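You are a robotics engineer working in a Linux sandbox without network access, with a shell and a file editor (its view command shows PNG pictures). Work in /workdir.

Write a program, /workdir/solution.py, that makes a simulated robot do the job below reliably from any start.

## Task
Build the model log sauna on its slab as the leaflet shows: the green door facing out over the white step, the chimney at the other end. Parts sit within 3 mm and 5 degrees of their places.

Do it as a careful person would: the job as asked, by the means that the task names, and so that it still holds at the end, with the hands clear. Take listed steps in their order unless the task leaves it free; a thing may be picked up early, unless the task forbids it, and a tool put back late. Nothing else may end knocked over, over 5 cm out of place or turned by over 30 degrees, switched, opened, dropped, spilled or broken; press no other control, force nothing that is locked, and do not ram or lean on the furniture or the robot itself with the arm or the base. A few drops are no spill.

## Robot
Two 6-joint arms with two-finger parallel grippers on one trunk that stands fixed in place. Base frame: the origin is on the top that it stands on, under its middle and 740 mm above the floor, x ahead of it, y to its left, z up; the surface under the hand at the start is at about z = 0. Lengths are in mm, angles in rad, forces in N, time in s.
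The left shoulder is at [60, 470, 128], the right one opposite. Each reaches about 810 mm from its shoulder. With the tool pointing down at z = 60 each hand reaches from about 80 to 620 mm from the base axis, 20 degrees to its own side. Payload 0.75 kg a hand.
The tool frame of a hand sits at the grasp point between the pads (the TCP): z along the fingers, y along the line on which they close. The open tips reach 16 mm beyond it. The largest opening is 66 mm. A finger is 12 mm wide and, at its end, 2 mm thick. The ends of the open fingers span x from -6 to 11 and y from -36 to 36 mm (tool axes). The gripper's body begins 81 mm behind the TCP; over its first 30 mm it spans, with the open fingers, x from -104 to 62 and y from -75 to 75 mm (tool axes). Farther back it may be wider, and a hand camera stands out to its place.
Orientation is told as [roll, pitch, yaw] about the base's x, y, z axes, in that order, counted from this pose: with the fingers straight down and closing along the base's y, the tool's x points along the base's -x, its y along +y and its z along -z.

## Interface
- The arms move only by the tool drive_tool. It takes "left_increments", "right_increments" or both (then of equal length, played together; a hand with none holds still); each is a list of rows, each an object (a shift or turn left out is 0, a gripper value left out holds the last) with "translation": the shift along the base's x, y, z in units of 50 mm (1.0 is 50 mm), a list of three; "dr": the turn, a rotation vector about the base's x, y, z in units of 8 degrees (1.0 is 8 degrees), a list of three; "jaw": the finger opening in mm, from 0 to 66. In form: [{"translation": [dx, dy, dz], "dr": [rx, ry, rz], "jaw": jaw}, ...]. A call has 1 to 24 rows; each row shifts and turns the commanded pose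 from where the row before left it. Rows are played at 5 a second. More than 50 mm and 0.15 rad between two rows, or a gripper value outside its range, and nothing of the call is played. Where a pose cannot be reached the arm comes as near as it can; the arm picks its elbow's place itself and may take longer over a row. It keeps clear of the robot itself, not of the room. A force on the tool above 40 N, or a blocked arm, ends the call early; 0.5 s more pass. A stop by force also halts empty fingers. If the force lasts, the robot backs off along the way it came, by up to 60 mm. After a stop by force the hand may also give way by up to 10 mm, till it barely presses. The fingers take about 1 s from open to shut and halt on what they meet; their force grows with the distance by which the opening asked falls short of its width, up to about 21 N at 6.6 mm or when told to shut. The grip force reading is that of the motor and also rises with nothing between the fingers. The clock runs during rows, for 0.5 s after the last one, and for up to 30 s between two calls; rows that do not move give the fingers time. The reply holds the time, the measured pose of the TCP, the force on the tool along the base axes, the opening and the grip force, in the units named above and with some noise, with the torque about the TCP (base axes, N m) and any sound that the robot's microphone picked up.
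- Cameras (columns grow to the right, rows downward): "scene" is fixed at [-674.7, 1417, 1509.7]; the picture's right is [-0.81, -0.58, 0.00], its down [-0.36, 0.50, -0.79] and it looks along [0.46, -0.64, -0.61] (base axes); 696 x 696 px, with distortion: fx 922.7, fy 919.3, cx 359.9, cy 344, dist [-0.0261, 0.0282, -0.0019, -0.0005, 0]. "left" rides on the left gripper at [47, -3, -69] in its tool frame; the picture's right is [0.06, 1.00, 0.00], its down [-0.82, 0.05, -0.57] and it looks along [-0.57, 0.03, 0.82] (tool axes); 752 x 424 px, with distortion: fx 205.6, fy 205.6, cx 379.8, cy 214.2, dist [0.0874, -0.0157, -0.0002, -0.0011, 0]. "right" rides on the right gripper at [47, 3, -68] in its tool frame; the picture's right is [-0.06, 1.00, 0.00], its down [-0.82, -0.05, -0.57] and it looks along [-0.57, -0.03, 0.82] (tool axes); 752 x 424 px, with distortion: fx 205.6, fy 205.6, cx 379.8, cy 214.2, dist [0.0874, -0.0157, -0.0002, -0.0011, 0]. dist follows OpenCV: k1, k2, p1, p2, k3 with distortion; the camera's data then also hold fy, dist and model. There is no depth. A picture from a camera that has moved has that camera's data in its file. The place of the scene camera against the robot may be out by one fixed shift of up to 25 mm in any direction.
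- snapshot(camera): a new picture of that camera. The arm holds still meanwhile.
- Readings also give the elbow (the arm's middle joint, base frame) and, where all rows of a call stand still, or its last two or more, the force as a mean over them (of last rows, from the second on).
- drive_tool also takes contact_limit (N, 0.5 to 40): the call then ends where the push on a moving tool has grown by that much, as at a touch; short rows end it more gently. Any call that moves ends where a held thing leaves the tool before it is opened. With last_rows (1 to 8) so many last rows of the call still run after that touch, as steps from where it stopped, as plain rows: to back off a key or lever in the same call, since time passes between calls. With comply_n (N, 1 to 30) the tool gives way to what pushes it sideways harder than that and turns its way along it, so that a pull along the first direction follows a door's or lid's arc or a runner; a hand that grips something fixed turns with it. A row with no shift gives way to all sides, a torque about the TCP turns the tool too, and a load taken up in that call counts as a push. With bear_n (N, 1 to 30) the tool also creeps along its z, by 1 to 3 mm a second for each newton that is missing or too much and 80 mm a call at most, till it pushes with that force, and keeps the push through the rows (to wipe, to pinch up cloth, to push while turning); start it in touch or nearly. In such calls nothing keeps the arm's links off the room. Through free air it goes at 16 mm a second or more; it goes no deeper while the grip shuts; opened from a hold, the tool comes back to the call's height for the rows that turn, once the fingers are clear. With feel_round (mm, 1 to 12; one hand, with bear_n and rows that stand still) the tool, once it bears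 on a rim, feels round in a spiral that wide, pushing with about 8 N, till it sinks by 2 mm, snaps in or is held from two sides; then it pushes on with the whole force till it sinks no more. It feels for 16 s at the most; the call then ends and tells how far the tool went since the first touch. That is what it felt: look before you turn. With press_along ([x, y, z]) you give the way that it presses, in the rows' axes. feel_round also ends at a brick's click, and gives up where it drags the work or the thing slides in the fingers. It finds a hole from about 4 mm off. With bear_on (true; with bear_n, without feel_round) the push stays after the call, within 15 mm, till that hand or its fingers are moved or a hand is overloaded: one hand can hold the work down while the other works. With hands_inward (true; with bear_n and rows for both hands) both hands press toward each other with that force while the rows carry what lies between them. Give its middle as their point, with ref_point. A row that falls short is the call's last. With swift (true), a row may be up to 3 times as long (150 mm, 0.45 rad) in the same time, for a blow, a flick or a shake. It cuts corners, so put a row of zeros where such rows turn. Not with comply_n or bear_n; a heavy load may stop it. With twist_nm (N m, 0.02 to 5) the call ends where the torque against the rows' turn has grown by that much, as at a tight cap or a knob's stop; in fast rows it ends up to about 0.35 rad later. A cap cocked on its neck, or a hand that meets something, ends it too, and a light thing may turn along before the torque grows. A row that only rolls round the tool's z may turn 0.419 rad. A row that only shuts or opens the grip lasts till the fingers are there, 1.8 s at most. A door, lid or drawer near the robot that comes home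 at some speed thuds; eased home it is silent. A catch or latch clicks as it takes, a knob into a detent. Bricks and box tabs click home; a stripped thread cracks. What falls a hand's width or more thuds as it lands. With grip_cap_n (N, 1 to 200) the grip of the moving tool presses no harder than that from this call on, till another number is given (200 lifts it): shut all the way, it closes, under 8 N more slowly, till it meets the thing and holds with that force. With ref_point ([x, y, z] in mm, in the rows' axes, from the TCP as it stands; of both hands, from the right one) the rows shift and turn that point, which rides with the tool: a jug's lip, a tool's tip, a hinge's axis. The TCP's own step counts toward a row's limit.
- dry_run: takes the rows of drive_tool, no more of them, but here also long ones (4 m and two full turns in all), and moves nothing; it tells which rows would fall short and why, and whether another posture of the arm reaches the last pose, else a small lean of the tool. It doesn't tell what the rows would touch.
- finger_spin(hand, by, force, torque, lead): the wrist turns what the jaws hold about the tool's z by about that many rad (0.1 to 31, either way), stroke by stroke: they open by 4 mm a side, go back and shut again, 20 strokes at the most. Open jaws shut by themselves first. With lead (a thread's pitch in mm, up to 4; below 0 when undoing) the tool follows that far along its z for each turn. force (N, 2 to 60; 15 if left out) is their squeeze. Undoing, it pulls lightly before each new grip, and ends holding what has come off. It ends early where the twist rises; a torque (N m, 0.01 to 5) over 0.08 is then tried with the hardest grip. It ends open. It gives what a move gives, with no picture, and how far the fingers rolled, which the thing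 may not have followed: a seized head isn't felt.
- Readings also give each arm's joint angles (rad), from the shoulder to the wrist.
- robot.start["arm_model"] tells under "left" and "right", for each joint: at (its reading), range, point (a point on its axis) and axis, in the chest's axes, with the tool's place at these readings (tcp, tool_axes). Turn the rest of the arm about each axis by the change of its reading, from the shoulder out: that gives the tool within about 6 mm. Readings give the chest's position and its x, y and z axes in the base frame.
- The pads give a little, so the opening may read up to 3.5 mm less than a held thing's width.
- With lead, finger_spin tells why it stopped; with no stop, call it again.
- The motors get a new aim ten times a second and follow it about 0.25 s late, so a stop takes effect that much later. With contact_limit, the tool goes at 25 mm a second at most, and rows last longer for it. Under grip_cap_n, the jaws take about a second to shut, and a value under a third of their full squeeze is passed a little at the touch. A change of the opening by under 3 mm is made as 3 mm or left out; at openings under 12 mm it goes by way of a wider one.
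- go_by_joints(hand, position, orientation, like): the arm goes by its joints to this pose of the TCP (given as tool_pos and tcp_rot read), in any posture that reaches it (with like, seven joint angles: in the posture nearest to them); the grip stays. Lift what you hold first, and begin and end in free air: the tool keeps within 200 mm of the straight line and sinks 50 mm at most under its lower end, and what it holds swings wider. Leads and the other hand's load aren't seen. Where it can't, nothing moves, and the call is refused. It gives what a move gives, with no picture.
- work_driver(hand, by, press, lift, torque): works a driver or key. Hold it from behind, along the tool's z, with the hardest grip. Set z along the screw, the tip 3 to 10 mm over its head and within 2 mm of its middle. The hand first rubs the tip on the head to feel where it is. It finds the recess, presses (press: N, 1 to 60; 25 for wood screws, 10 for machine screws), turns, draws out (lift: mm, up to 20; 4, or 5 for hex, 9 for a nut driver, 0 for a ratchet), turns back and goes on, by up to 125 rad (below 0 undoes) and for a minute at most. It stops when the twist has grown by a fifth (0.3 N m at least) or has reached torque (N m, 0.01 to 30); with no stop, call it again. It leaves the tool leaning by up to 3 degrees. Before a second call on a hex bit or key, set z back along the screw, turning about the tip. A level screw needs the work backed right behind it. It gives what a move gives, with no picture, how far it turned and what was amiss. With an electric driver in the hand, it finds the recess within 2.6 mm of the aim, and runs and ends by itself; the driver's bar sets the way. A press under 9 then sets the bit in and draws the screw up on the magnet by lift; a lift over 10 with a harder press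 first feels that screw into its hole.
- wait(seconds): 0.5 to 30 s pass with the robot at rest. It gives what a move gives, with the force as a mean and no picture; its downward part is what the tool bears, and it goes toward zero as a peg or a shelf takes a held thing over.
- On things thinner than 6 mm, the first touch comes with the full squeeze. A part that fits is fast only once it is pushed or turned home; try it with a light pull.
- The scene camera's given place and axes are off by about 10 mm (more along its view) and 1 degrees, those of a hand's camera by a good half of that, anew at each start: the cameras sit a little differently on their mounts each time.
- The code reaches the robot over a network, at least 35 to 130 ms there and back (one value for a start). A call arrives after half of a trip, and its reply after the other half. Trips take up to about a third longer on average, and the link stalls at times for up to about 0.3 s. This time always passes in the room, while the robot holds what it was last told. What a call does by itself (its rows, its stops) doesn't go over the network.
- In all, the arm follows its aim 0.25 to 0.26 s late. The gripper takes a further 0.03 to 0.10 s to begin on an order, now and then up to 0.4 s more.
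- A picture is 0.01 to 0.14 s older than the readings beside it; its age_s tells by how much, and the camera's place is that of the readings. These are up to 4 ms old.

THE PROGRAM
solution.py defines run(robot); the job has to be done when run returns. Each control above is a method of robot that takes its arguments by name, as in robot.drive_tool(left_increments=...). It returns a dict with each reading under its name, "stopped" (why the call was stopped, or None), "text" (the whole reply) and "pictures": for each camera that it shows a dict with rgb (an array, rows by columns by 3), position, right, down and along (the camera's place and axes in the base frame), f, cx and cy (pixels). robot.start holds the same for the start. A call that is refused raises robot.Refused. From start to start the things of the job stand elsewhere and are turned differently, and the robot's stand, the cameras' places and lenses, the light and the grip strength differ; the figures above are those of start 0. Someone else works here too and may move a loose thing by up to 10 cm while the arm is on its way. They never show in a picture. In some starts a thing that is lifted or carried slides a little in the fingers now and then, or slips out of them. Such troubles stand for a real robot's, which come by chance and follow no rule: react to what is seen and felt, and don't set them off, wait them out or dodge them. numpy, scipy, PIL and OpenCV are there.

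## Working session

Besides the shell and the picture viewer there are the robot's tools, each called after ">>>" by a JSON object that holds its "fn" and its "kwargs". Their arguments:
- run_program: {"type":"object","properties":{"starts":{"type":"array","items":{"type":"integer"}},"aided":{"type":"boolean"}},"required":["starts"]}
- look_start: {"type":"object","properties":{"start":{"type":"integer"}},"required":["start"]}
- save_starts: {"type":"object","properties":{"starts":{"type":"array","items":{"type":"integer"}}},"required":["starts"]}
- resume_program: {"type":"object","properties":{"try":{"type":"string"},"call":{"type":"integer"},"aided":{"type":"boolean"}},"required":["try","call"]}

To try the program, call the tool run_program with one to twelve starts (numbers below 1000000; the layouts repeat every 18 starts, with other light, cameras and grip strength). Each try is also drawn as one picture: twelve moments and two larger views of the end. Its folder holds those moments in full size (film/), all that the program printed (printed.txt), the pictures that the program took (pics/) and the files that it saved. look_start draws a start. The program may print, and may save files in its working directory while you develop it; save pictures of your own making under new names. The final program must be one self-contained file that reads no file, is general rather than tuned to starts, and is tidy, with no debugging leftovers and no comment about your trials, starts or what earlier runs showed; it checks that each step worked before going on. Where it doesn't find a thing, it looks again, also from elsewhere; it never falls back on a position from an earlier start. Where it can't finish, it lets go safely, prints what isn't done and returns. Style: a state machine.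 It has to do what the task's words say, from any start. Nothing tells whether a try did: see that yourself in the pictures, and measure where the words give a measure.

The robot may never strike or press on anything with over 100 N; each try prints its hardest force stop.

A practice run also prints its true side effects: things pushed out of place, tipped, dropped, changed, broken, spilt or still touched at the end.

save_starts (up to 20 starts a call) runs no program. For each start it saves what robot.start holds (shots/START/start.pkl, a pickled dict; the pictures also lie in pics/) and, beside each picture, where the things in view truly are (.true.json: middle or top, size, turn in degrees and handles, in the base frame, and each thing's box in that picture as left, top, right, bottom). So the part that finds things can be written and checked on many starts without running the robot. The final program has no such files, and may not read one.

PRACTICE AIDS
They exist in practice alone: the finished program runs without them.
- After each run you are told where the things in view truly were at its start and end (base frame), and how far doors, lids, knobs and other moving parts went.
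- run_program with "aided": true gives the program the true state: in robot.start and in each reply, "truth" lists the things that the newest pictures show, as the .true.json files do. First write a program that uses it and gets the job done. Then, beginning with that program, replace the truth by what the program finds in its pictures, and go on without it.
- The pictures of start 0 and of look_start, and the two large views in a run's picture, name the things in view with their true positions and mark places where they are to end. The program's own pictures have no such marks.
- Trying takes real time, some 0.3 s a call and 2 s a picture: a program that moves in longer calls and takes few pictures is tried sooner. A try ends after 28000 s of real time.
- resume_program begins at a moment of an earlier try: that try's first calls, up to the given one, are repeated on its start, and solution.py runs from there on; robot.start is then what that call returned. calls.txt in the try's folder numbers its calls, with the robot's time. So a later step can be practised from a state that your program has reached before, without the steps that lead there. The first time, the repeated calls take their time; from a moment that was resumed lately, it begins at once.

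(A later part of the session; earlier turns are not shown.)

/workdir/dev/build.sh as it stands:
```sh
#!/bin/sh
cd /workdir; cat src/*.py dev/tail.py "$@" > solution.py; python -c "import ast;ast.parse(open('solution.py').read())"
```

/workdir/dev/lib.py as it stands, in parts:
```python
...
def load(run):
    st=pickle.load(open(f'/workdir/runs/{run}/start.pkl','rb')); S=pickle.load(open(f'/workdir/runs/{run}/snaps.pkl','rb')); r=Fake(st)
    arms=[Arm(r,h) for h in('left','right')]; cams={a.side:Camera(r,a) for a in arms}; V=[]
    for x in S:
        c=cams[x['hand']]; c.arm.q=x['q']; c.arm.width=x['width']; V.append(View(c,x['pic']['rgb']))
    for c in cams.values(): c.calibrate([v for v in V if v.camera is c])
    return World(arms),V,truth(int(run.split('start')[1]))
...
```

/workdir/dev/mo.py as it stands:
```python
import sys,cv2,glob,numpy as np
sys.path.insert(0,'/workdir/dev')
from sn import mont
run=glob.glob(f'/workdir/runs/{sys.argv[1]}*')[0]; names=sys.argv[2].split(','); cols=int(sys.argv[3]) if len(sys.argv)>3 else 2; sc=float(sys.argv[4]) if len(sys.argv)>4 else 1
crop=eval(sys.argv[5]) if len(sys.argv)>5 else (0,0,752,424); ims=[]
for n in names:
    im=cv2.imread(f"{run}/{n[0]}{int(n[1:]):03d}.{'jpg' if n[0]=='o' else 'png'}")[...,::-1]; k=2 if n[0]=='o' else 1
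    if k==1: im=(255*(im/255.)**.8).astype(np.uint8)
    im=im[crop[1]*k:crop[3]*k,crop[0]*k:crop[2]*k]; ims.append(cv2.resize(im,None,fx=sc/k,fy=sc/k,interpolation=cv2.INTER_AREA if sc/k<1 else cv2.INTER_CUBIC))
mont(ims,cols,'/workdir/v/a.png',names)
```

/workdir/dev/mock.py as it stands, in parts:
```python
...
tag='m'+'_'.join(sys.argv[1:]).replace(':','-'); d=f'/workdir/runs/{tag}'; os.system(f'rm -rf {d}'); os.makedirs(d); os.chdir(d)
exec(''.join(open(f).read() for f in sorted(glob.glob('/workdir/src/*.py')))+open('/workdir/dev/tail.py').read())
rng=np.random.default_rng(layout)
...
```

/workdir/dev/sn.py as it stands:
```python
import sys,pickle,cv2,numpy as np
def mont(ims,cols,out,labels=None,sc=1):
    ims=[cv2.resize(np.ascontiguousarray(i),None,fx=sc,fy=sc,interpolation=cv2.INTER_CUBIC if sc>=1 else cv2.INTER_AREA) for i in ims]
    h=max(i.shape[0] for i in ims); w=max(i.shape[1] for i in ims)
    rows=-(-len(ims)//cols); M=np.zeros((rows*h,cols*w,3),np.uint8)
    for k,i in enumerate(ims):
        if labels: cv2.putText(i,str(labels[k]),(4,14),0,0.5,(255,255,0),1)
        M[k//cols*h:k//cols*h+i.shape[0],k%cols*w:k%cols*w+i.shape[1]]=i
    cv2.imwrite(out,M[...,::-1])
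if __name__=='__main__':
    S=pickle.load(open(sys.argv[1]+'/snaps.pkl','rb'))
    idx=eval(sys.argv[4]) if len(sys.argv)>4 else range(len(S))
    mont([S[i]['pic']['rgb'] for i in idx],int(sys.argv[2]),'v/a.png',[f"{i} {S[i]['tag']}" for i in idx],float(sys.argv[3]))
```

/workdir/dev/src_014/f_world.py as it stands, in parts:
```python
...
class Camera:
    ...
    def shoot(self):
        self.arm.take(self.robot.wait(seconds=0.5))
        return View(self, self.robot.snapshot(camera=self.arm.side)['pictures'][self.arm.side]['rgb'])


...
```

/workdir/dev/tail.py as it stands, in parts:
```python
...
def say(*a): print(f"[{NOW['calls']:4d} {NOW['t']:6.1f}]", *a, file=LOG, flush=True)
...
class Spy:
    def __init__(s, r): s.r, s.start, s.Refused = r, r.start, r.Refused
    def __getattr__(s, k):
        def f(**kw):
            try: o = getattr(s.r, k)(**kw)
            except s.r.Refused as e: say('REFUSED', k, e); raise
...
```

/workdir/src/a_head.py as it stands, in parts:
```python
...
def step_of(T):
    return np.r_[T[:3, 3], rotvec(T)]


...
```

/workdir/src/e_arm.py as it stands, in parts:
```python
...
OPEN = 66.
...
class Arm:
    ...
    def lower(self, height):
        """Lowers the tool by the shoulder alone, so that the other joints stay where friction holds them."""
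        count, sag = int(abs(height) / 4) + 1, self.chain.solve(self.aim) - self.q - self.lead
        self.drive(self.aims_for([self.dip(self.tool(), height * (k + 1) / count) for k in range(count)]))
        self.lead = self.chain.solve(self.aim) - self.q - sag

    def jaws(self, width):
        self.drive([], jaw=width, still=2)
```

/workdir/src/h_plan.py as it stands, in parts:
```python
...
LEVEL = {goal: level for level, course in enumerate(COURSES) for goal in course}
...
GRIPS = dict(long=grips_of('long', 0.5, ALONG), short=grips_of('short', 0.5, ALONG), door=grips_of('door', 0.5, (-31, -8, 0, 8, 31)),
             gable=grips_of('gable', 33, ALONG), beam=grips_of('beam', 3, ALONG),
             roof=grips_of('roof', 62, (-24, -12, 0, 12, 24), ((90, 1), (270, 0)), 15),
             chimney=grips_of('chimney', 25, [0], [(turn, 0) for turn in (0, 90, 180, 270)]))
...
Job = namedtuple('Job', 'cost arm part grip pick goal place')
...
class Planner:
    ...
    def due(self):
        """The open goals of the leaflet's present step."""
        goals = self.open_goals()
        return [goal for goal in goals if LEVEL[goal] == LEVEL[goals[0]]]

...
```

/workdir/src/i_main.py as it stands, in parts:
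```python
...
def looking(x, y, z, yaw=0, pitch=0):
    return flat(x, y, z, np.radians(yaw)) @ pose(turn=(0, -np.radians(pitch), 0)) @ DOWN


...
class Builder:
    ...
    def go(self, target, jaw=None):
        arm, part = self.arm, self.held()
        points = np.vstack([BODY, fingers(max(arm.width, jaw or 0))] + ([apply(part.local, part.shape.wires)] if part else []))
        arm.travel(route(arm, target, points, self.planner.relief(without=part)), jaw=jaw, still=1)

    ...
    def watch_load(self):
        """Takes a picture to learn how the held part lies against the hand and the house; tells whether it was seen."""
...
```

```bash
cd /workdir && dev/sl 016_start184 339 497 260 | grep -v "glide\|^.\{14\}[A-Z]*$"
```

```text
[ 339  602.9]   fit v77 sl:0.91/39 lo0:0.92/10 lo2:0.00/0 lo3:0.00/0 lo4:0.80/29 lo5:0.87/59 do6:0.85/27 do7:1.00/5 sh8:0.80/46 sh9:0.94/12 lo1:0.91/101 view [-0.1 -0.3  0.7 -0.  -0.1 -0. ]
[ 339  602.9]   seated True [ 0.1 -0.6  0.6  0.  -0.9 -0.2]
[ 339  602.9]   fit v77 sl:0.92/39 lo0:1.00/10 lo2:0.00/0 lo3:0.00/0 lo4:0.79/29 lo5:0.85/60 do6:0.87/26 do7:1.00/6 sh8:0.87/42 sh9:0.95/12 lo1:0.81/100 view [-0.1 -0.3  0.5  0.  -0.1 -0. ]
[ 339  602.9] JOB ga10 right cost 1.1 lean 7 at [ 0.  0. 33.] from [ 403.6 -396.5    0.8] to goal [  0.  -62.   78.3]
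[ 341  617.0]   go left [230. 470. 250.] [ 0.3 -0.7 16.2 -1.2 -0.  -0.5]
[ 342  621.4]   go right [ 403.9 -400.4   81.4] [-5.7 -2.4 -6.7 -0.   1.2  0.5]
[ 344  622.5]   fit v78 ga10:0.62/121 view [-0.   0.   0.1  0.  -0.  -0. ]
[ 347  625.6]   settle True [-0.7  0.4 -0.8 -0.2  0.7 -0.3] slack 236
[ 348  627.0]   jaws 0 19.2
[ 351  629.4]   fit v79 ga10:0.74/104 view [0. 0. 0. 0. 0. 0.]
[ 351  629.4]   fit v79 ga10:0.73/105 view [0. 0. 0. 0. 0. 0.]
[ 351  629.4]   load True in hand [ 1.5  0.  -1.1 -0.  -0.1  0.2] to seat  w 19.2
[ 352  634.8]   go right [280.6 -20.8 160.3] [ -1.1  -2.5 -11.8  -0.8   0.7   0.4]
[ 354  635.9]   fit v80 sl:0.85/63 lo0:0.93/8 lo1:0.93/92 lo2:0.80/31 lo3:0.50/13 lo4:0.89/18 lo5:0.82/24 do6:0.00/0 do7:0.00/0 sh8:0.88/50 sh9:0.95/11 ga10:0.86/91 view [ 0.   0.1  0.5  0.1 -0.  -0.1]
[ 354  635.9]   load True in hand [ 0.9 -0.1 -0.4 -0.3 -0.5  0. ] to seat [ 2.1 -1.6 28.7 -1.1 -0.4  0.4] w 19.2
[ 359  641.4]   settle True [ 0.6  0.1  1.5 -0.4 -0.2 -0.1] slack 88
[ 361  642.5]   fit v81 sl:0.78/75 lo0:1.00/6 lo1:0.89/91 lo2:0.99/34 lo3:0.33/14 lo4:1.00/14 lo5:0.95/23 do6:0.00/0 do7:0.00/0 sh8:0.76/55 sh9:0.88/11 ga10:0.83/88 view [ 0.8  0.   0.3  0.1 -0.1  0. ]
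[ 361  642.5]   load True in hand [ 0.9 -0.1 -0.3 -0.4 -0.6 -0. ] to seat [-1.4  0.6 11.1  0.3  0.1 -0.2] w 19.2
[ 363  645.5]   settle True [ 0.7 -0.1 -1.6 -0.9  0.1 -0.1] slack 88
[ 365  646.5]   fit v82 sl:0.82/66 lo0:0.95/6 lo1:0.89/74 lo2:0.95/34 lo3:0.38/15 lo4:1.00/14 lo5:0.96/18 do6:0.00/0 do7:0.00/0 sh8:0.74/57 sh9:0.84/12 ga10:0.85/86 view [ 0.8 -0.1  0.2  0.1  0.   0. ]
[ 365  646.5]   load True in hand [ 0.9 -0.1 -0.3 -0.4 -0.6 -0. ] to seat [-0.5  0.7  7.8  0.2 -0.4 -0.1] w 19.2
[ 366  648.8]   lower 7.8 [-1.   0.2  1.9 -0.1 -0.8 -0.1]
[ 367  649.6]   lower 1.9 [-1.6  0.5  1.9 -0.1 -0.7 -0.1]
[ 368  651.2]   jaws 38 38.4
[ 371  653.6]   fit v83 sl:0.86/98 lo0:0.99/11 lo1:0.96/108 lo2:0.94/32 lo3:0.49/12 lo4:0.97/19 lo5:0.85/39 do6:0.00/0 do7:0.00/0 sh8:0.92/46 sh9:1.00/10 ga10:0.75/88 view [ 0.4 -0.1  0.3  0.  -0.  -0.1]
[ 371  653.6]   seated True [-1.   0.3  0.5 -0.3  0.1  0. ]
[ 371  653.6]   fit v83 sl:0.83/98 lo0:0.99/10 lo1:0.96/103 lo2:1.00/32 lo3:0.50/10 lo4:0.94/20 lo5:0.89/38 do6:0.00/0 do7:0.00/0 sh8:0.80/45 sh9:1.00/10 ga10:0.70/88 view [ 0.4 -0.1  0.2  0.  -0.  -0.1]
[ 371  653.6] JOB ga11 left cost 2.1 lean 22 at [15.  0. 33.] from [441.9 385.9  -0.4] to goal [ 0.  78.  78.3]
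[ 373  664.0]   go right [ 230. -470.  250.] [ 0.8  2.2 -2.4  0.2  0.9  0.3]
[ 374  668.2]   go left [447.7 405.9  78.8] [-5.5  3.7 11.3  0.6  0.1  0.4]
[ 376  669.3]   fit v84 ga11:0.55/115 view [-0.  0.  0. -0.  0.  0.]
[ 379  672.8]   settle True [-1.2 -0.8 -0.5 -0.9  0.2 -0.4] slack 188
[ 380  674.2]   jaws 0 19.2
[ 383  676.7]   fit v85 ga11:0.85/112 view [0. 0. 0. 0. 0. 0.]
[ 383  676.7]   load True in hand [ 0.1 -0.1  0.8 -0.   1.3  0.5] to seat  w 19.2
[ 384  681.7]   go left [420.5   4.6 156.9] [-0.8  4.2  4.7  2.2  0.   0.3]
[ 386  682.7]   fit v86 sl:0.87/25 lo0:0.97/10 lo1:0.00/0 lo2:0.50/3 lo3:0.00/0 lo4:0.62/20 lo5:0.70/56 do6:0.95/13 do7:0.91/7 sh8:0.00/0 sh9:0.00/0 ga10:0.89/101 ga11:0.90/96 view [-0.4 -0.  -0.1 -0.  -0.1 -0. ]
[ 386  682.7]   load True in hand [ 0.1 -0.1  1.   0.1  1.3  0.5] to seat [ 6.1  0.2 44.2  0.  -2.3  0.4] w 19.2
[ 399  694.6]   settle False [ 0.8 -1.6  1.5 -0.6 -0.5 -0.1] slack 55
[ 401  695.6]   fit v87 sl:0.96/20 lo0:0.94/14 lo1:0.50/3 lo2:0.00/0 lo3:0.00/0 lo4:0.59/26 lo5:0.99/73 do6:0.98/16 do7:0.75/8 sh8:0.00/0 sh9:0.00/0 ga10:0.86/55 ga11:0.89/83 view [-0.6  0.  -0.  -0.1 -0.   0. ]
[ 401  695.6]   load True in hand [-0.  -0.   1.2  0.3  1.2  0.5] to seat [-1.7 -1.  10.9 -0.6  1.1 -0.2] w 19.2
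[ 410  704.1]   settle True [ 0.1 -0.6  0.8 -0.7 -0.   0.3] slack 55
[ 412  705.1]   fit v88 sl:0.96/20 lo0:0.89/13 lo1:0.50/3 lo2:0.00/0 lo3:0.00/0 lo4:0.79/2 lo5:0.96/75 do6:0.96/16 do7:0.88/7 sh8:0.00/0 sh9:0.00/0 ga10:0.85/56 ga11:0.91/83 view [-0.4 -0.1 -0.1 -0.  -0.1  0. ]
[ 412  705.1]   load True in hand [ 0.  -0.   1.2  0.3  1.1  0.5] to seat [-0.9 -0.4  9.8 -0.3  1.1  0.3] w 19.2
[ 413  707.6]   lower 9.8 [-0.7  1.   1.2  0.4  0.6  0.2]
[ 414  708.4]   lower 1.2 [-0.6  0.9  0.3  0.5  0.6  0.1]
[ 415  709.6]   jaws 38 38.4
[ 418  712.0]   fit v89 sl:0.91/27 lo0:1.00/3 lo1:0.95/21 lo2:0.87/9 lo3:0.37/2 lo4:0.79/28 lo5:0.73/63 do6:1.00/12 do7:1.00/6 sh8:0.00/0 sh9:0.00/0 ga10:0.78/99 ga11:0.91/102 view [-0.2  0.2  0.1 -0.1  0.   0. ]
[ 418  712.0]   seated True [-0.1  0.6 -0.2  0.1 -0.6  0.2]
[ 418  712.0]   fit v89 sl:0.91/29 lo0:0.90/4 lo1:0.79/20 lo2:0.68/8 lo3:0.84/4 lo4:0.81/27 lo5:0.71/62 do6:0.96/13 do7:0.98/6 sh8:0.00/0 sh9:0.00/0 ga10:0.82/101 ga11:0.90/98 view [-0.2  0.   0.1 -0.1  0.   0.1]
[ 418  712.0] JOB be12 left cost 2.8 lean -22 at [15.  0.  3.] from [599.8 352.2   8.8] to goal [  0.   8. 126.]
[ 420  723.7]   go left [605.  365.9  60.3] [-6.1 -1.2  6.3  0.7  0.1 -0.2]
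[ 422  724.8]   fit v90 be12:0.81/34 view [ 0. -0.  0. -0. -0. -0.]
[ 426  729.1]   settle True [-0.8 -0.7 -0.5  0.5  0.2  0.2] slack 56
[ 427  730.4]   jaws 0 13.0
[ 430  732.9]   fit v91 be12:0.82/35 view [0. 0. 0. 0. 0. 0.]
[ 430  732.9]   load True in hand [ 1.4 -0.  -0.1  0.1 -0.6  0. ] to seat  w 13.0
[ 432  741.6]   go left [364.1 -16.4 177.3] [-3.9  0.3  4.9  0.3  0.3 -0.2]
[ 434  742.6]   fit v92 sl:0.80/2 lo0:0.91/8 lo1:0.99/30 lo2:0.34/23 lo3:0.50/8 lo4:0.44/20 lo5:0.79/28 sh8:0.95/11 sh9:0.65/6 ga11:0.84/41 be12:0.81/87 view [-0.2  0.  -0.2 -0.  -0.   0. ]
[ 434  742.6]   load True in hand [ 2.1 -0.1  0.3 -0.  -1.4 -0.1] to seat [-3.3  0.5 46.1  0.3  1.1 -0.3] w 13.0
[ 442  750.2]   settle True [ 0.1 -0.1  0.2  0.2 -0.1 -0. ] slack 36
[ 444  751.3]   fit v93 sl:0.78/1 lo0:0.17/1 lo1:0.99/49 lo2:0.44/1 lo3:0.28/9 lo4:0.41/23 lo5:0.89/43 sh8:0.92/12 sh9:0.62/5 ga11:0.92/33 be12:0.81/86 view [-0.2 -0.4 -0.3  0.  -0.   0. ]
[ 444  751.3]   load True in hand [ 2.4 -0.   0.1  0.1 -1.6  0.1] to seat [ 0.  -0.9 16.  -0.2 -0.1  0.1] w 13.0
[ 445  753.0]   settle True [ 0.4 -0.1  0.9  0.4 -0.2  0. ] slack 37
[ 447  754.1]   fit v94 sl:0.80/1 lo0:0.68/4 lo1:0.99/47 lo2:0.63/25 lo3:0.48/9 lo4:0.72/23 lo5:0.88/43 sh8:0.93/11 sh9:0.82/5 ga11:0.77/34 be12:0.77/86 view [-0.1 -0.4 -0.5  0.   0.  -0. ]
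[ 447  754.1]   load True in hand [ 2.8 -0.1 -0.   0.1 -1.7  0.1] to seat [ 0.6 -0.  16.5 -0.  -0.2  0. ] w 13.0
[ 448  756.6]   lower 16.5 [ 1.1 -1.4  5.1  1.  -0.1 -0.1]
[ 449  757.5]   lower 3 [ 0.9 -1.3  4.7  1.3 -0.3 -0.1]
[ 450  758.6]   jaws 32 31.9
[ 453  761.1]   fit v95 sl:0.61/1 lo0:0.46/8 lo1:0.94/41 lo2:0.34/22 lo3:0.20/4 lo4:0.42/20 lo5:0.89/36 sh8:0.96/14 sh9:1.00/5 ga11:0.88/54 be12:0.77/97 view [ 0.1 -0.2 -0.1 -0.   0.  -0. ]
[ 453  761.1]   seated True [-0.1 -1.   1.2  0.2  0.3 -0.1]
[ 453  761.1]   fit v95 sl:0.64/1 lo0:0.68/7 lo1:0.93/41 lo2:0.63/22 lo3:0.25/4 lo4:0.39/19 lo5:0.84/36 sh8:1.00/11 sh9:0.59/5 ga11:0.87/55 be12:0.77/96 view [ 0.1 -0.1 -0.1  0.   0.  -0.1]
[ 453  761.1] JOB ro13 right cost 1.9 lean 15 at [ 0.  0. 62.] from [ 579.7 -388.4    0.6] to goal [ 0.   8.  89.6]
[ 454  769.1]   go left [230. 470. 250.] [ 1.1 -1.3 15.1 -1.  -0.1 -0.1]
[ 455  773.7]   go right [ 580.1 -383.3  109.6] [ -3.7  -0.7 -11.3  -0.5   1.6  -0.1]
[ 457  774.7]   fit v96 ro13:0.80/250 view [ 0.  -0.  -0.1 -0.1 -0.1 -0. ]
[ 459  777.3]   settle True [-0.1 -0.4 -0.9 -0.5  0.6  0.1] slack 42
[ 460  778.6]   jaws 0 11.3
[ 463  781.1]   fit v97 ro13:0.69/218 view [0. 0. 0. 0. 0. 0.]
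[ 463  781.1]   fit v97 ro13:0.70/216 view [0. 0. 0. 0. 0. 0.]
[ 463  781.1]   load True in hand [-0.7 -0.1  1.9 -0.7  1.2 -0.3] to seat  w 11.3
[ 465  789.6]   go right [345.8 -17.1 196.7] [ -3.7   0.5 -13.4  -1.5   0.7   0.5]
[ 467  790.6]   fit v98 sl:0.00/0 lo0:0.00/0 lo1:0.00/0 lo2:0.00/0 lo3:0.00/0 lo4:0.00/0 lo5:0.00/0 do6:0.00/0 do7:0.00/0 sh8:0.00/0 sh9:0.00/0 ga10:0.00/0 ga11:0.00/0 be12:0.00/0 ro13:0.81/215 view [0. 0. 0. 0. 0. 0.]
[ 467  790.6]   load True in hand [-0.6  0.   1.7 -0.5  1.  -0.4] to seat [ 1.2 -4.2 26.4 -0.5 -1.6  0.3] w 11.3
[ 473  796.8]   settle True [-0.3  0.3 -1.3 -0.1  0.7 -0.1] slack 45
[ 475  797.9]   fit v99 sl:0.00/0 lo0:0.00/0 lo1:0.00/0 lo2:0.00/0 lo3:0.00/0 lo4:0.00/0 lo5:0.00/0 do6:0.00/0 do7:0.00/0 sh8:0.00/0 sh9:0.00/0 ga10:0.00/0 ga11:0.00/0 be12:0.00/0 ro13:0.83/214 view [0. 0. 0. 0. 0. 0.]
[ 475  797.9]   load True in hand [-0.4 -0.1  1.5 -1.1 -0.5  0. ] to seat [-2.1  1.  12.   1.3  0.9  0.6] w 11.3
[ 482  805.1]   settle True [-0.7 -0.5 -1.4  0.5 -0.1  0.1] slack 40
[ 484  806.1]   fit v100 sl:0.00/0 lo0:0.00/0 lo1:0.00/0 lo2:0.00/0 lo3:0.00/0 lo4:0.00/0 lo5:0.00/0 do6:0.00/0 do7:0.00/0 sh8:0.00/0 sh9:0.00/0 ga10:0.00/0 ga11:0.00/0 be12:0.00/0 ro13:0.84/212 view [0. 0. 0. 0. 0. 0.]
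[ 484  806.1]   load True in hand [-0.3 -0.1  1.4 -1.  -0.6 -0. ] to seat [ 0.2 -0.6 12.1  0.4  0.9 -0.2] w 11.3
[ 485  808.9]   lower 12.1 [-1.3  0.2  6.7  0.2  0.5 -0.3]
[ 486  809.6]   lower 3 [-1.8  0.7  6.4  0.2  0.5 -0.2]
[ 487  811.7]   jaws 30 29.3
[ 490  814.1]   fit v101 sl:0.25/0 lo0:0.00/0 lo1:0.00/0 lo2:0.00/0 lo3:0.00/0 lo4:0.00/0 lo5:0.00/0 do6:0.00/0 do7:0.00/0 sh8:0.00/0 sh9:0.00/0 ga10:0.00/0 ga11:0.00/0 be12:0.00/0 ro13:0.55/248 view [-0.1  0.1  0.1  0.  -0.1 -0. ]
[ 492  824.3]   go right [263.9 -37.3 257.3] [  2.1   3.6 -15.7  -2.    1.1   0.4]
[ 495  831.6]   go right [ 371.  -104.2  257.3] [  1.5   4.4 -16.3  -1.7   1.2   0.4]
[ 497  832.7]   fit v102 sl:0.66/6 lo0:0.00/0 lo1:0.28/7 lo2:0.88/2 lo3:0.40/8 lo4:0.00/0 lo5:0.00/0 do6:0.13/4 do7:0.79/16 sh8:0.00/0 sh9:0.00/0 ga10:0.00/0 ga11:0.00/0 be12:0.00/0 ro13:0.59/216 view [-0.2 -0.4  0.2  0.1 -0.1 -0. ]
[ 497  832.7]   fit v103 sl:0.50/22 lo0:0.00/0 lo1:0.00/0 lo2:0.00/0 lo3:0.00/0 lo4:0.00/0 lo5:0.00/0 do6:0.76/1 do7:1.00/7 sh8:1.00/0 sh9:1.00/2 ga10:0.00/0 ga11:0.00/0 be12:0.00/0 ro13:0.21/211 view [ 0.2  0.1 -0.2 -0.1  0.1  0.1]
[ 497  832.7]   fit v101 sl:0.24/0 lo0:0.00/0 lo1:0.00/0 lo2:0.00/0 lo3:0.00/0 lo4:0.00/0 lo5:0.00/0 do6:0.00/0 do7:0.00/0 sh8:0.00/0 sh9:0.00/0 ga10:0.00/0 ga11:0.00/0 be12:0.00/0 ro13:0.51/247 view [ 0.2  0.4  0.1  0.2 -0.1  0.1]
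[ 497  832.7]   fit v102 sl:0.80/7 lo0:0.00/0 lo1:0.24/8 lo2:1.00/2 lo3:0.40/8 lo4:0.00/0 lo5:0.00/0 do6:0.16/4 do7:0.81/18 sh8:0.00/0 sh9:0.00/0 ga10:0.00/0 ga11:0.00/0 be12:0.00/0 ro13:0.94/218 view [-0.3 -0.3  0.1  0.1 -0.1 -0. ]
[ 497  832.7]   fit v103 sl:0.72/24 lo0:0.00/0 lo1:0.00/0 lo2:0.00/0 lo3:0.00/0 lo4:0.04/23 lo5:0.00/0 do6:0.42/3 do7:1.00/7 sh8:0.24/4 sh9:1.00/3 ga10:0.00/0 ga11:0.00/0 be12:0.00/0 ro13:0.75/205 view [-0.   0.1 -0.3 -0.1 -0.  -0. ]
[ 497  832.7]   fit v101 sl:0.14/0 lo0:0.00/0 lo1:0.00/0 lo2:0.00/0 lo3:0.00/0 lo4:0.00/0 lo5:0.00/0 do6:0.00/0 do7:0.00/0 sh8:0.00/0 sh9:0.00/0 ga10:0.00/0 ga11:0.00/0 be12:0.00/0 ro13:0.55/258 view [ 0.   0.3  0.2 -0.1 -0.  -0. ]
[ 497  832.7]   seated False [-2.3  3.2  6.4  4.2  0.1 -0.3]
[ 497  832.7] JOB ro13 right cost 1.2 lean 22 at [ 0.  0. 62.] from [354.1 -14.8  96.1] to goal [ 0.   8.  89.6]
```

```bash
cd /workdir && python dev/mo.py 016_start184 v89,v92,v93,v95,v103,v102 2 1
```

```text
(no output)
```

View /workdir/v/a.png

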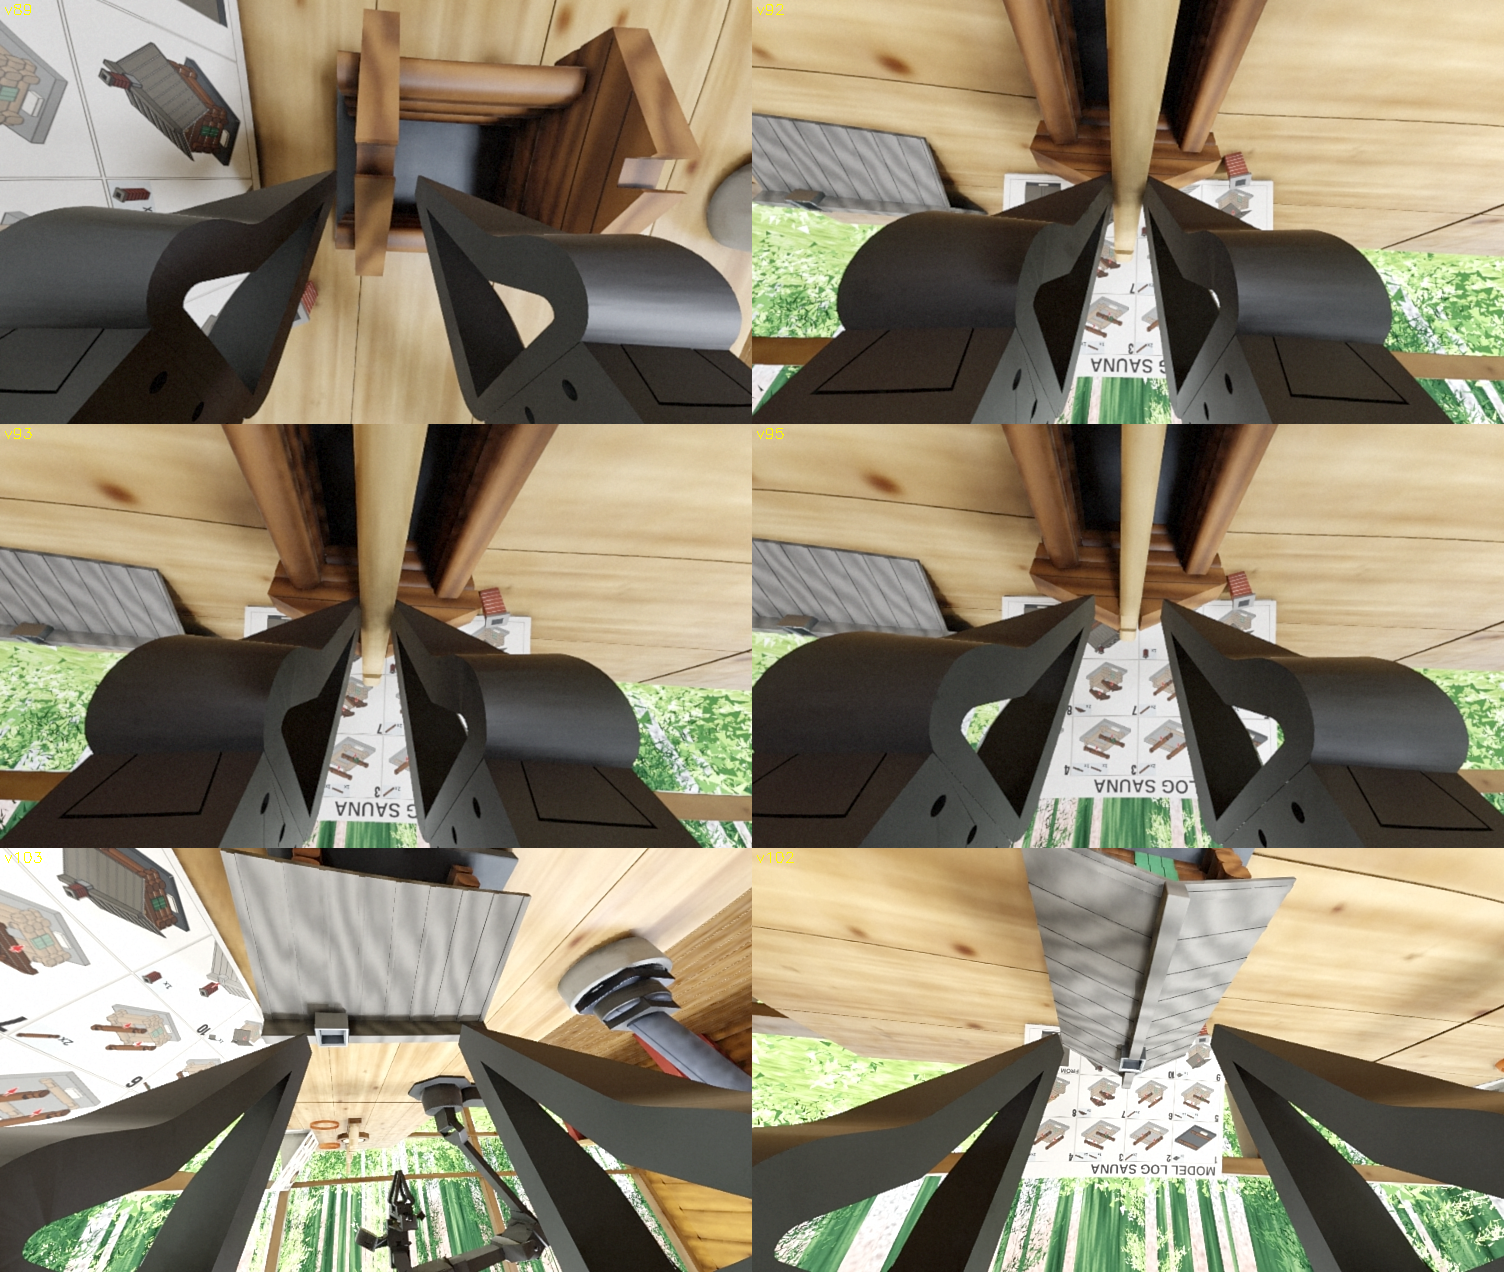

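```bash
cd /workdir && ls runs/016_start184/film runs/016_start184 | grep -v "^[vow][0-9]"; python dev/mo.py 016_start184 v104,v105,v106,v107,v110,v175 2 1
```

```text
runs/016_start184:
calls.txt
film
film.png
log.txt
pics
printed.txt
rec.pkl
solution.py
start.pkl

runs/016_start184/film:
00_0s.png
01_41s.png
02_78s.png
03_164s.png
04_238s.png
05_343s.png
06_479s.png
07_663s.png
08_866s.png
09_1074s.png
10_1257s.png
11_1410s.png
```

View /workdir/v/a.png

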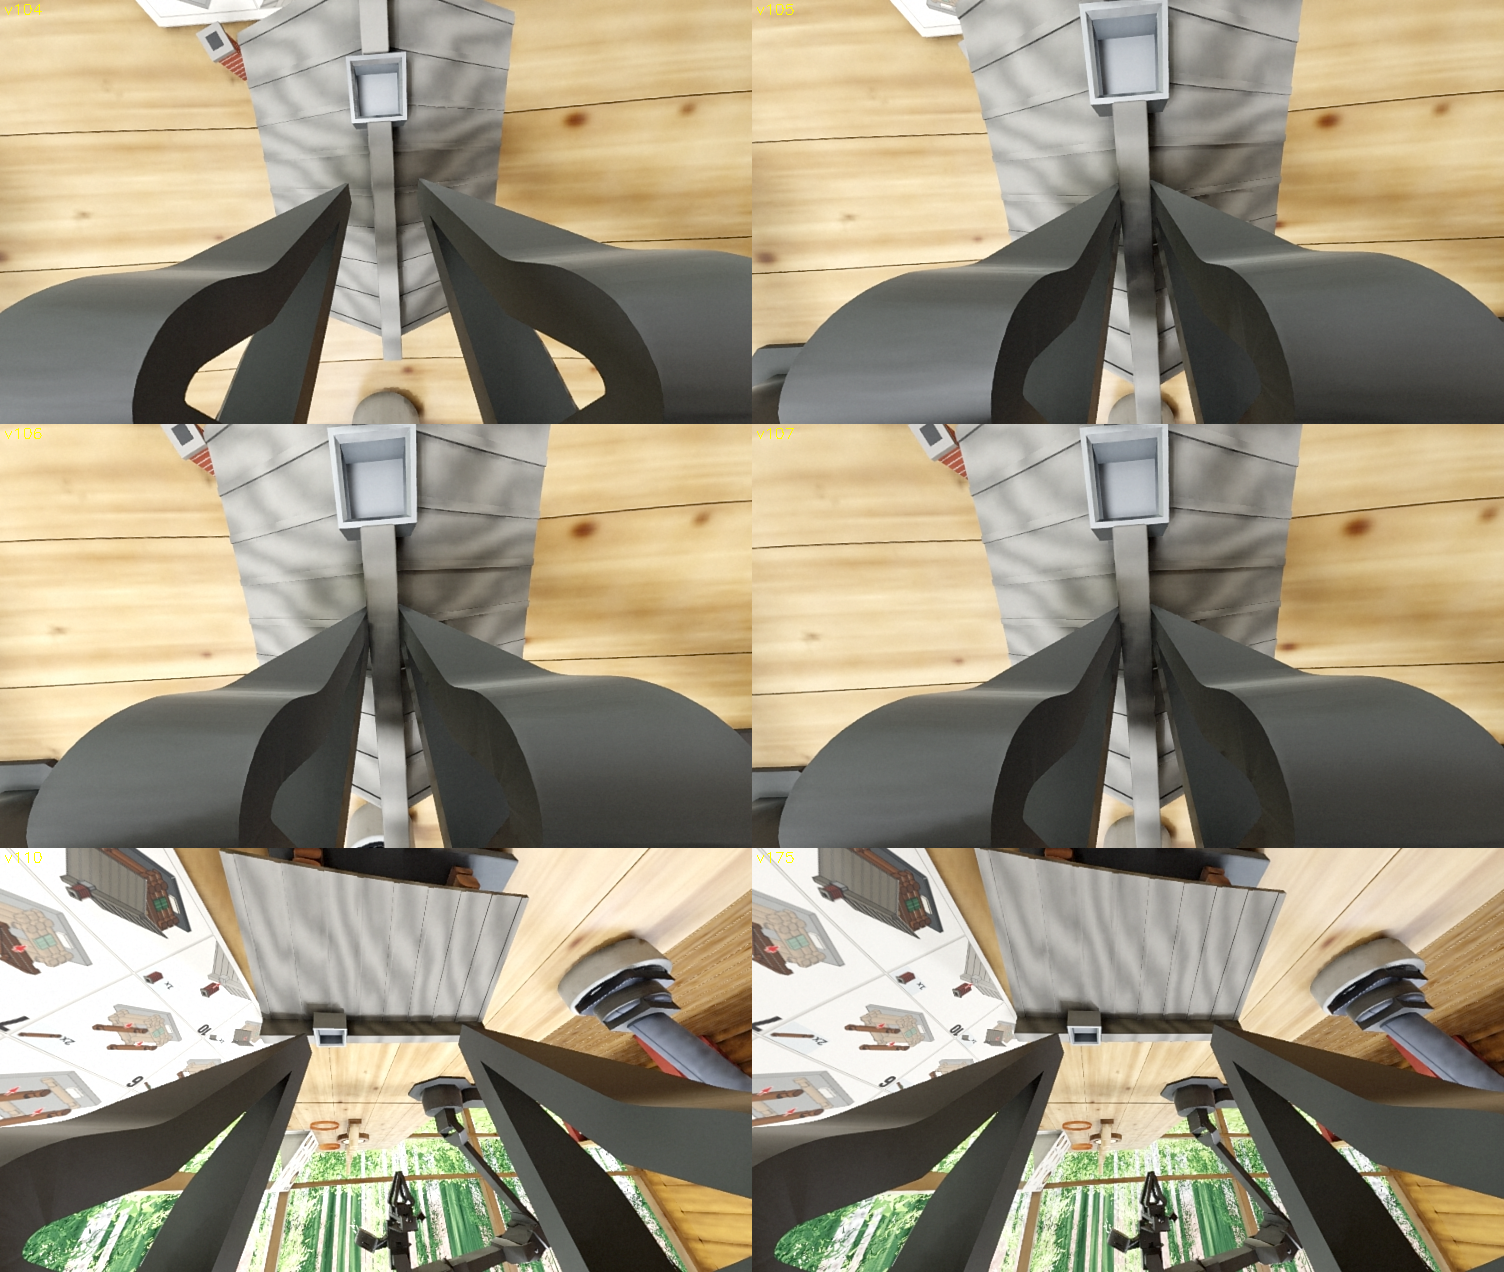

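View /workdir/runs/016_start184/film.png

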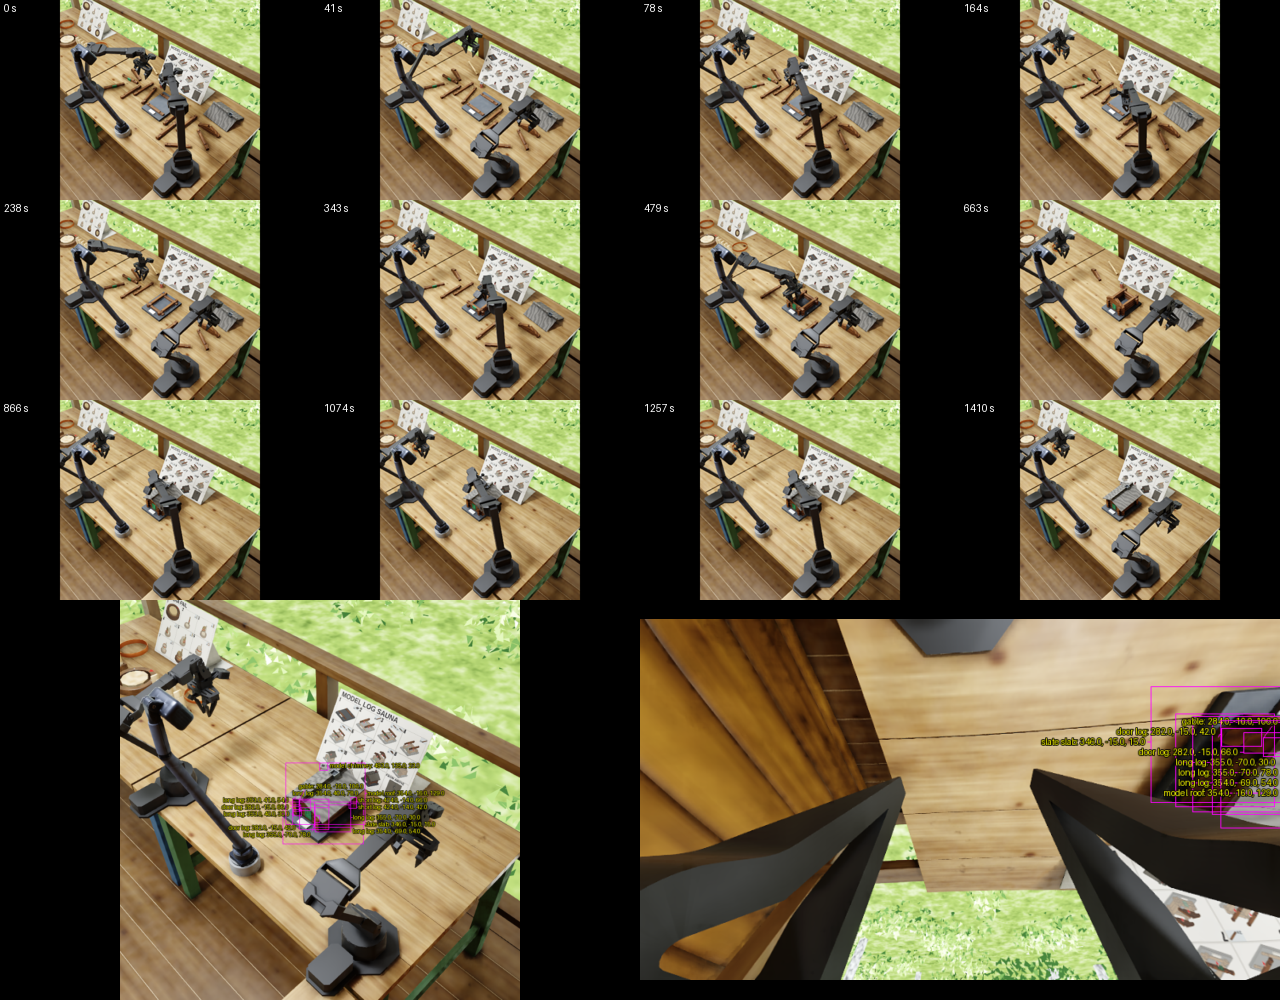

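```bash
cd /workdir && python dev/sum.py 016 | grep "==\|ro13\|be12\|ch14" | cut -c1-200 | grep -v "^[5-7].. ro13 r 22"; cat dev/ex7.py; sed -n 480,492p runs/016_start184/calls.txt | cut -c1-200
```

```text
== 016_start181
== 016_start184
418 be12 l -22 A... L5.1 L4.7 v95:0.77/97 T[-0.1 -1. 1.2 0.2 0.3 -0.1]
453 ro13 r 15 A... L6.7 L6.4 v101:0.55/248 v102:0.59/216 v103:0.21/211 F[-2.3 3.2 6.4 4.2 0.1 -0.3]
497 ro13 r 22 A.. L6.6 L6.4 v108:0.43/252 v109:0.58/215 v110:0.23/204 F[-2.3 4.8 6.5 4.1 0.2 -0.3]
== 016_start185
394 be12 l 30 A.. L5. L4.9 v85:0.92/137 T[-0. -0.2 0.5 0. -0.2 -0.2]
423 ro13 r 15 A.!.. L3.4 L3. v91:0.96/224 v92:0.85/193 v93:0.65/182 T[-0.3 0.9 0. 0.3 0.2 0.]
468 ch14 l 38 A.. L1.5 L-0.8 v98:0.63/50 <NOTE left hand out of reach, approached as far as the arm can: row 3 (> RECOVER@498
500 ch14 r 22 A.. L8.8 L8.5 v103:0.75/48 T[-0.3 -0.5 -0.1 0.3 -0.3 -0.1] FINISH@523
== 016_start187
375 be12 l -22 A.. L1.5 L1.3 v84:0.94/106 F[0. -0.6 2.2 0.1 1.1 -0.2] v85:0.83/71 v86:0.89/90 T[-0.2 -0.3 0.8 0.5 0.2 -0.3]
409 ro13 r 22 A.. L3. L1.6 v91:0.94/236 v92:0.82/196 v93:0.63/196 T[0.3 0.7 0. 0.1 0.1 -0.4]
448 ch14 l 30 A.. L11.3 L11. v98:0.76/44 T[-0.9 -0.2 0. 0.2 -0.7 0.1] FINISH@475
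== 016_start189
398 be12 l 22 A.. L2.6 L2. v89:0.84/129 T[0.3 0.3 1.5 0.1 0.5 -0.4]
421 ro13 r -22 table A.. L1.2 L0.5 v94:0.87/193
445 ro13 r 15 A.. L1.1 L0.6 v99:0.87/245 v100:0.86/206 v101:0.80/219 T[-0.4 1.2 0.1 0.1 0.2 -0.3]
482 ch14 l -30 A.. L0. v106:0.82/79 T[-0.1 -1.4 -0.2 0.7 0.3 0.1] FINISH@507
== 016_start190
66 ch14 l 22 table A.. L0.9 v24:0.98/52
403 be12 l 0 A.. L3.9 L2.1 v93:0.87/126 T[-0.6 -0.4 1.1 0. 0. -0.4]
426 ro13 r -30 A... L2.9 L1.7 v99:0.91/157 v100:0.91/209 v101:0.73/179 T[-0.3 0.4 0. 0.3 -0.1 -0.5]
472 ch14 l 7! A.. L3.2 L-0.2 v106:0.86/43 T[0.1 -0.7 -0.1 0.5 0. -0.] FINISH@509
== 016_start192
66 ch14 r 38 table A.. L-0.2 v24:0.97/59
== 016_start193
66 be12 l -22 table A.. L1.8 L1.5 v24:0.85/53
== 016_start195
412 be12 l 7 A.. L2. L2. v91:0.97/74 T[0.2 -0.1 0.5 0. 0.5 -0.1]
436 ro13 r -7 table A.. L0.4 v96:0.96/198
459 ro13 r 15 A.. L6.8 L5. v101:0.96/238 v102:0.80/180 v103:0.78/187 T[0.1 1.6 0.2 -0.1 -0.1 -0.3]
492 ch14 l 7 A.. L-0. v108:0.79/52 T[-0.1 -0.3 -0.2 0.2 0. -0.] FINISH@515
== 016_start197
411 be12 l 0 A... L5.4 L5.1 v91:0.91/116 F[0.3 -0.8 2.7 0.2 0.8 -0.] v92:0.84/74 v93:0.93/69 F[0.7 -0.6 2.2 0.6 1.1 0.1]
458 be12 l 7 A... L7.8 L7.7 v99:0.40/118 v100:0.76/75 v101:0.85/67 F[-2.2 1.2 5. 1.5 0.2 -0.]
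502 be12 l 7 A.. L3.8 L2.9 v106:0.86/118 T[0.2 -0.3 1.5 -0. -0.6 0.2]
529 ro13 r 15 table A.. L0.5 v111:0.94/230
553 ro13 r -7 A.. L2.5 L0.6 v116:0.95/190 <NOTE right hand out of reach, approached as far as the arm can: row 8 > v117:0.93/162 v118:0.81/176 T[0.9 0.9 0.3 0.5 0.1 -0.2]
582 ch14 l 7 A.. L-0.3 v123:0.94/46 T[0.8 0. -0.2 0.1 0.6 0.] FINISH@605

def MAIN(b):
    b.survey(); W, P = b.world, b.planner
    roof = P.loose('roof')[0]; h = P.picks(roof, P.relief())[0]
    b.job = Job(0, h.arm, roof, h.grip, h.pose, None, roof.pose())
    b.approach(); b.grip(); b.lift()
    a = h.arm; o = [x for x in b.arms if x is not a][0]; s = a.sign
    here = a.tool()
    a.travel([pose((-90, 0, 30)) @ here], still=1)
    for k, yaw in enumerate((0, 90 * s, 45 * s)):
        b.arm = a; a.travel([looking(300, 70 * s, 290, yaw if yaw else 0)], still=1)
        b.arm = o
        if k == 0: b.go(looking(300, -190 * s, 130, 90 * s, 60), OPEN)
        v = b.cameras[o].shoot()
        REC[-1]['other'] = a.q
    b.go(mirrored(o, PARKED))
    # what a shortfall does to the commanded pose
    r = b.robot
    def rep(x): say('RAW', x['text'].replace('\n', ' | ')[:1500], list(x.keys()))
    rep(r.wait(seconds=0.5))
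    rep(r.drive_tool(**{o.side + '_increments': [dict(translation=[0, 0, .9])] * 12}))
    rep(r.wait(seconds=0.5))
    rep(r.drive_tool(**{o.side + '_increments': [dict(translation=[0, 0, -.9])] * 2}))
    rep(r.drive_tool(**{o.side + '_increments': [dict(translation=[.9, 0, 0])] * 12}))
    rep(r.drive_tool(**{o.side + '_increments': [dict(translation=[-.9, 0, 0])] * 2}))
480 803.4 s drive_tool
481 804.3 s drive_tool
482 805.1 s drive_tool
483 806.1 s wait
484 806.2 s snapshot
485 808.9 s drive_tool
486 809.6 s drive_tool
487 811.7 s drive_tool
488 813.0 s drive_tool
489 814.1 s wait
490 814.2 s snapshot
491 822.1 s drive_tool
492 824.3 s drive_tool
```

```bash
cd /workdir && cat > dev/ex8.py <<'E'

def restore(b, run, n):
    import glob
    d = glob.glob(f'/workdir/runs/{run}*')[0]; R = pickle.load(open(d + '/rec.pkl', 'rb')); s = R[n]['world']; W = b.world; goals = list(LEVEL)
    for k, a in enumerate(W.arms): a.errors, a.lead, a.aim, b.cameras[a].mount = s['errors'][k], s['lead'][k], s['aim'][k], s['mounts'][k]
    W.cov = s['cov'].astype(float)
    for x, (p, l, g) in zip([W.slab, W.leaflet] + W.parts, s['bodies']): x.parent, x.local, x.goal = {None: None, 'slab': W.slab, 'left': W.arms[0], 'right': W.arms[1]}[p], l, None if g is None else goals[g]
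def tell():
    for t in NOW.get('truth') or []:
        if any(w in t['name'] for w in ('gable', 'beam', 'roof')): say('TRUTH', {k: v for k, v in t.items() if k != 'box'})
def MAIN(b):
    W, P = b.world, b.planner; L, R = b.arms; restore(b, '016_start184', 100)
    roof = next(p for p in W.parts if p.kind == 'roof'); goal = P.due()[0]
    grip = min(GRIPS['roof'], key=lambda g: np.linalg.norm(step_of(roof.local @ g.pose) * (1, 1, 1, 80, 80, 80)))
    b.job = Job(0, R, roof, grip, grip.pose, goal, goal.place); b.arm = R; NOW['state'] = 'align'
    b.watch_load(); tell()
    b.arm = L; b.go(looking(440, 190, 75, -105, 48), OPEN); b.cameras[L].shoot(); tell(); b.arm = R
    for h in (4, 4, 4, 3):
        R.lower(h); b.cameras[L].shoot(); tell()
    R.jaws(grip.opening); b.cameras[L].shoot(); tell()
E
cat > dev/mk.sh <<'E'
#!/bin/sh
# resumed programs get a start without the other pictures and the arm model: take them from the original run
cd /workdir; dev/build.sh "$@"
E
python - <<'E'
s=open('/workdir/dev/tail.py').read()
s=s.replace("""    def __init__(s, r): s.r, s.start, s.Refused = r, r.start, r.Refused""","""    def __init__(s, r):
        s.r, s.start, s.Refused = r, r.start, r.Refused
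        if 'BASE' in globals():
            o = pickle.load(open(f'/workdir/runs/{BASE}/start.pkl', 'rb')); s.start = {**o, **{k: v for k, v in r.start.items() if k not in ('pictures', 'arm_model')}}""")
open('/workdir/dev/tail.py','w').write(s)
E
echo "BASE='016_start184'" >> dev/ex8.py; rm dev/mk.sh; dev/build.sh dev/ex8.py; grep -n "start\[" src/*.py | cut -c1-150
```

```text
src/d_kin.py:11:        model = start['arm_model'][side]
src/d_kin.py:12:        chest = pose(start['chest position'])
src/f_world.py:18:        picture = robot.start['pictures'][arm.side]
```

>>> {"fn": "resume_program", "kwargs": {"try": "016_start184", "call": 482, "aided": true}}

```text
start 184: the program ran to its end; ended at 826 s after 20 calls; force stops 0; side effects: none; picture: runs/017_start184/film.png
truly, at the start (base frame, mm): slate slab middle [346.0, -15.0, 15.0], turned -89.0 degrees; long log middle [356.0, 128.0, 12.0], turned -164.0 degrees; long log middle [330.0, -146.0, 12.0], turned 2.0 degrees; door log middle [237.0, 399.0, 12.0], turned -25.0 degrees; short log middle [174.0, -333.0, 12.0], turned -51.0 degrees; long log middle [375.0, 213.0, 12.0], turned -1.0 degrees; long log middle [214.0, -199.0, 12.0], turned 0.0 degrees; door log middle [376.0, 376.0, 12.0], turned -84.0 degrees; short log middle [319.0, -416.0, 12.0], turned 61.0 degrees; long log middle [286.0, 257.0, 12.0], turned 0.0 degrees; long log middle [348.0, -254.0, 12.0], turned -2.0 degrees; gable middle [447.0, 386.0, 28.0], turned -106.0 degrees; gable middle [406.0, -396.0, 28.0], turned 94.0 degrees; ridge beam middle [605.0, 352.0, 9.0], turned 69.0 degrees; model roof middle [581.0, -388.0, 34.0], turned 175.0 degrees; model chimney middle [493.0, 135.0, 23.0], turned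 114.0 degrees
truly, at the end (base frame, mm): slate slab middle [346.0, -15.0, 15.0], turned -89.0 degrees; long log middle [353.0, 40.0, 30.0], turned -179.0 degrees; long log middle [354.0, -70.0, 30.0], turned 1.0 degrees; door log middle [282.0, -14.0, 66.0], turned -89.0 degrees; short log middle [423.0, -13.0, 66.0], turned -89.0 degrees; long log middle [352.0, 41.0, 54.0], turned 1.0 degrees; long log middle [354.0, -68.0, 78.0], turned 0.0 degrees; door log middle [282.0, -15.0, 42.0], turned -89.0 degrees; short log middle [423.0, -14.0, 42.0], turned 91.0 degrees; long log middle [352.0, 41.0, 78.0], turned 0.0 degrees; long log middle [353.0, -69.0, 54.0], turned 1.0 degrees; gable middle [412.0, -13.0, 100.0], turned -89.0 degrees; gable middle [283.0, -14.0, 106.0], turned 91.0 degrees; model roof middle [357.0, -14.0, 130.0], turned -90.0 degrees; model chimney middle [493.0, 135.0, 23.0], turned 114.0 degrees; leaflet middle [638.0, 11.0, 133.0], turned -87.0 degrees
real 75 cpu 3 sim 826 calls 20 pics 7
```

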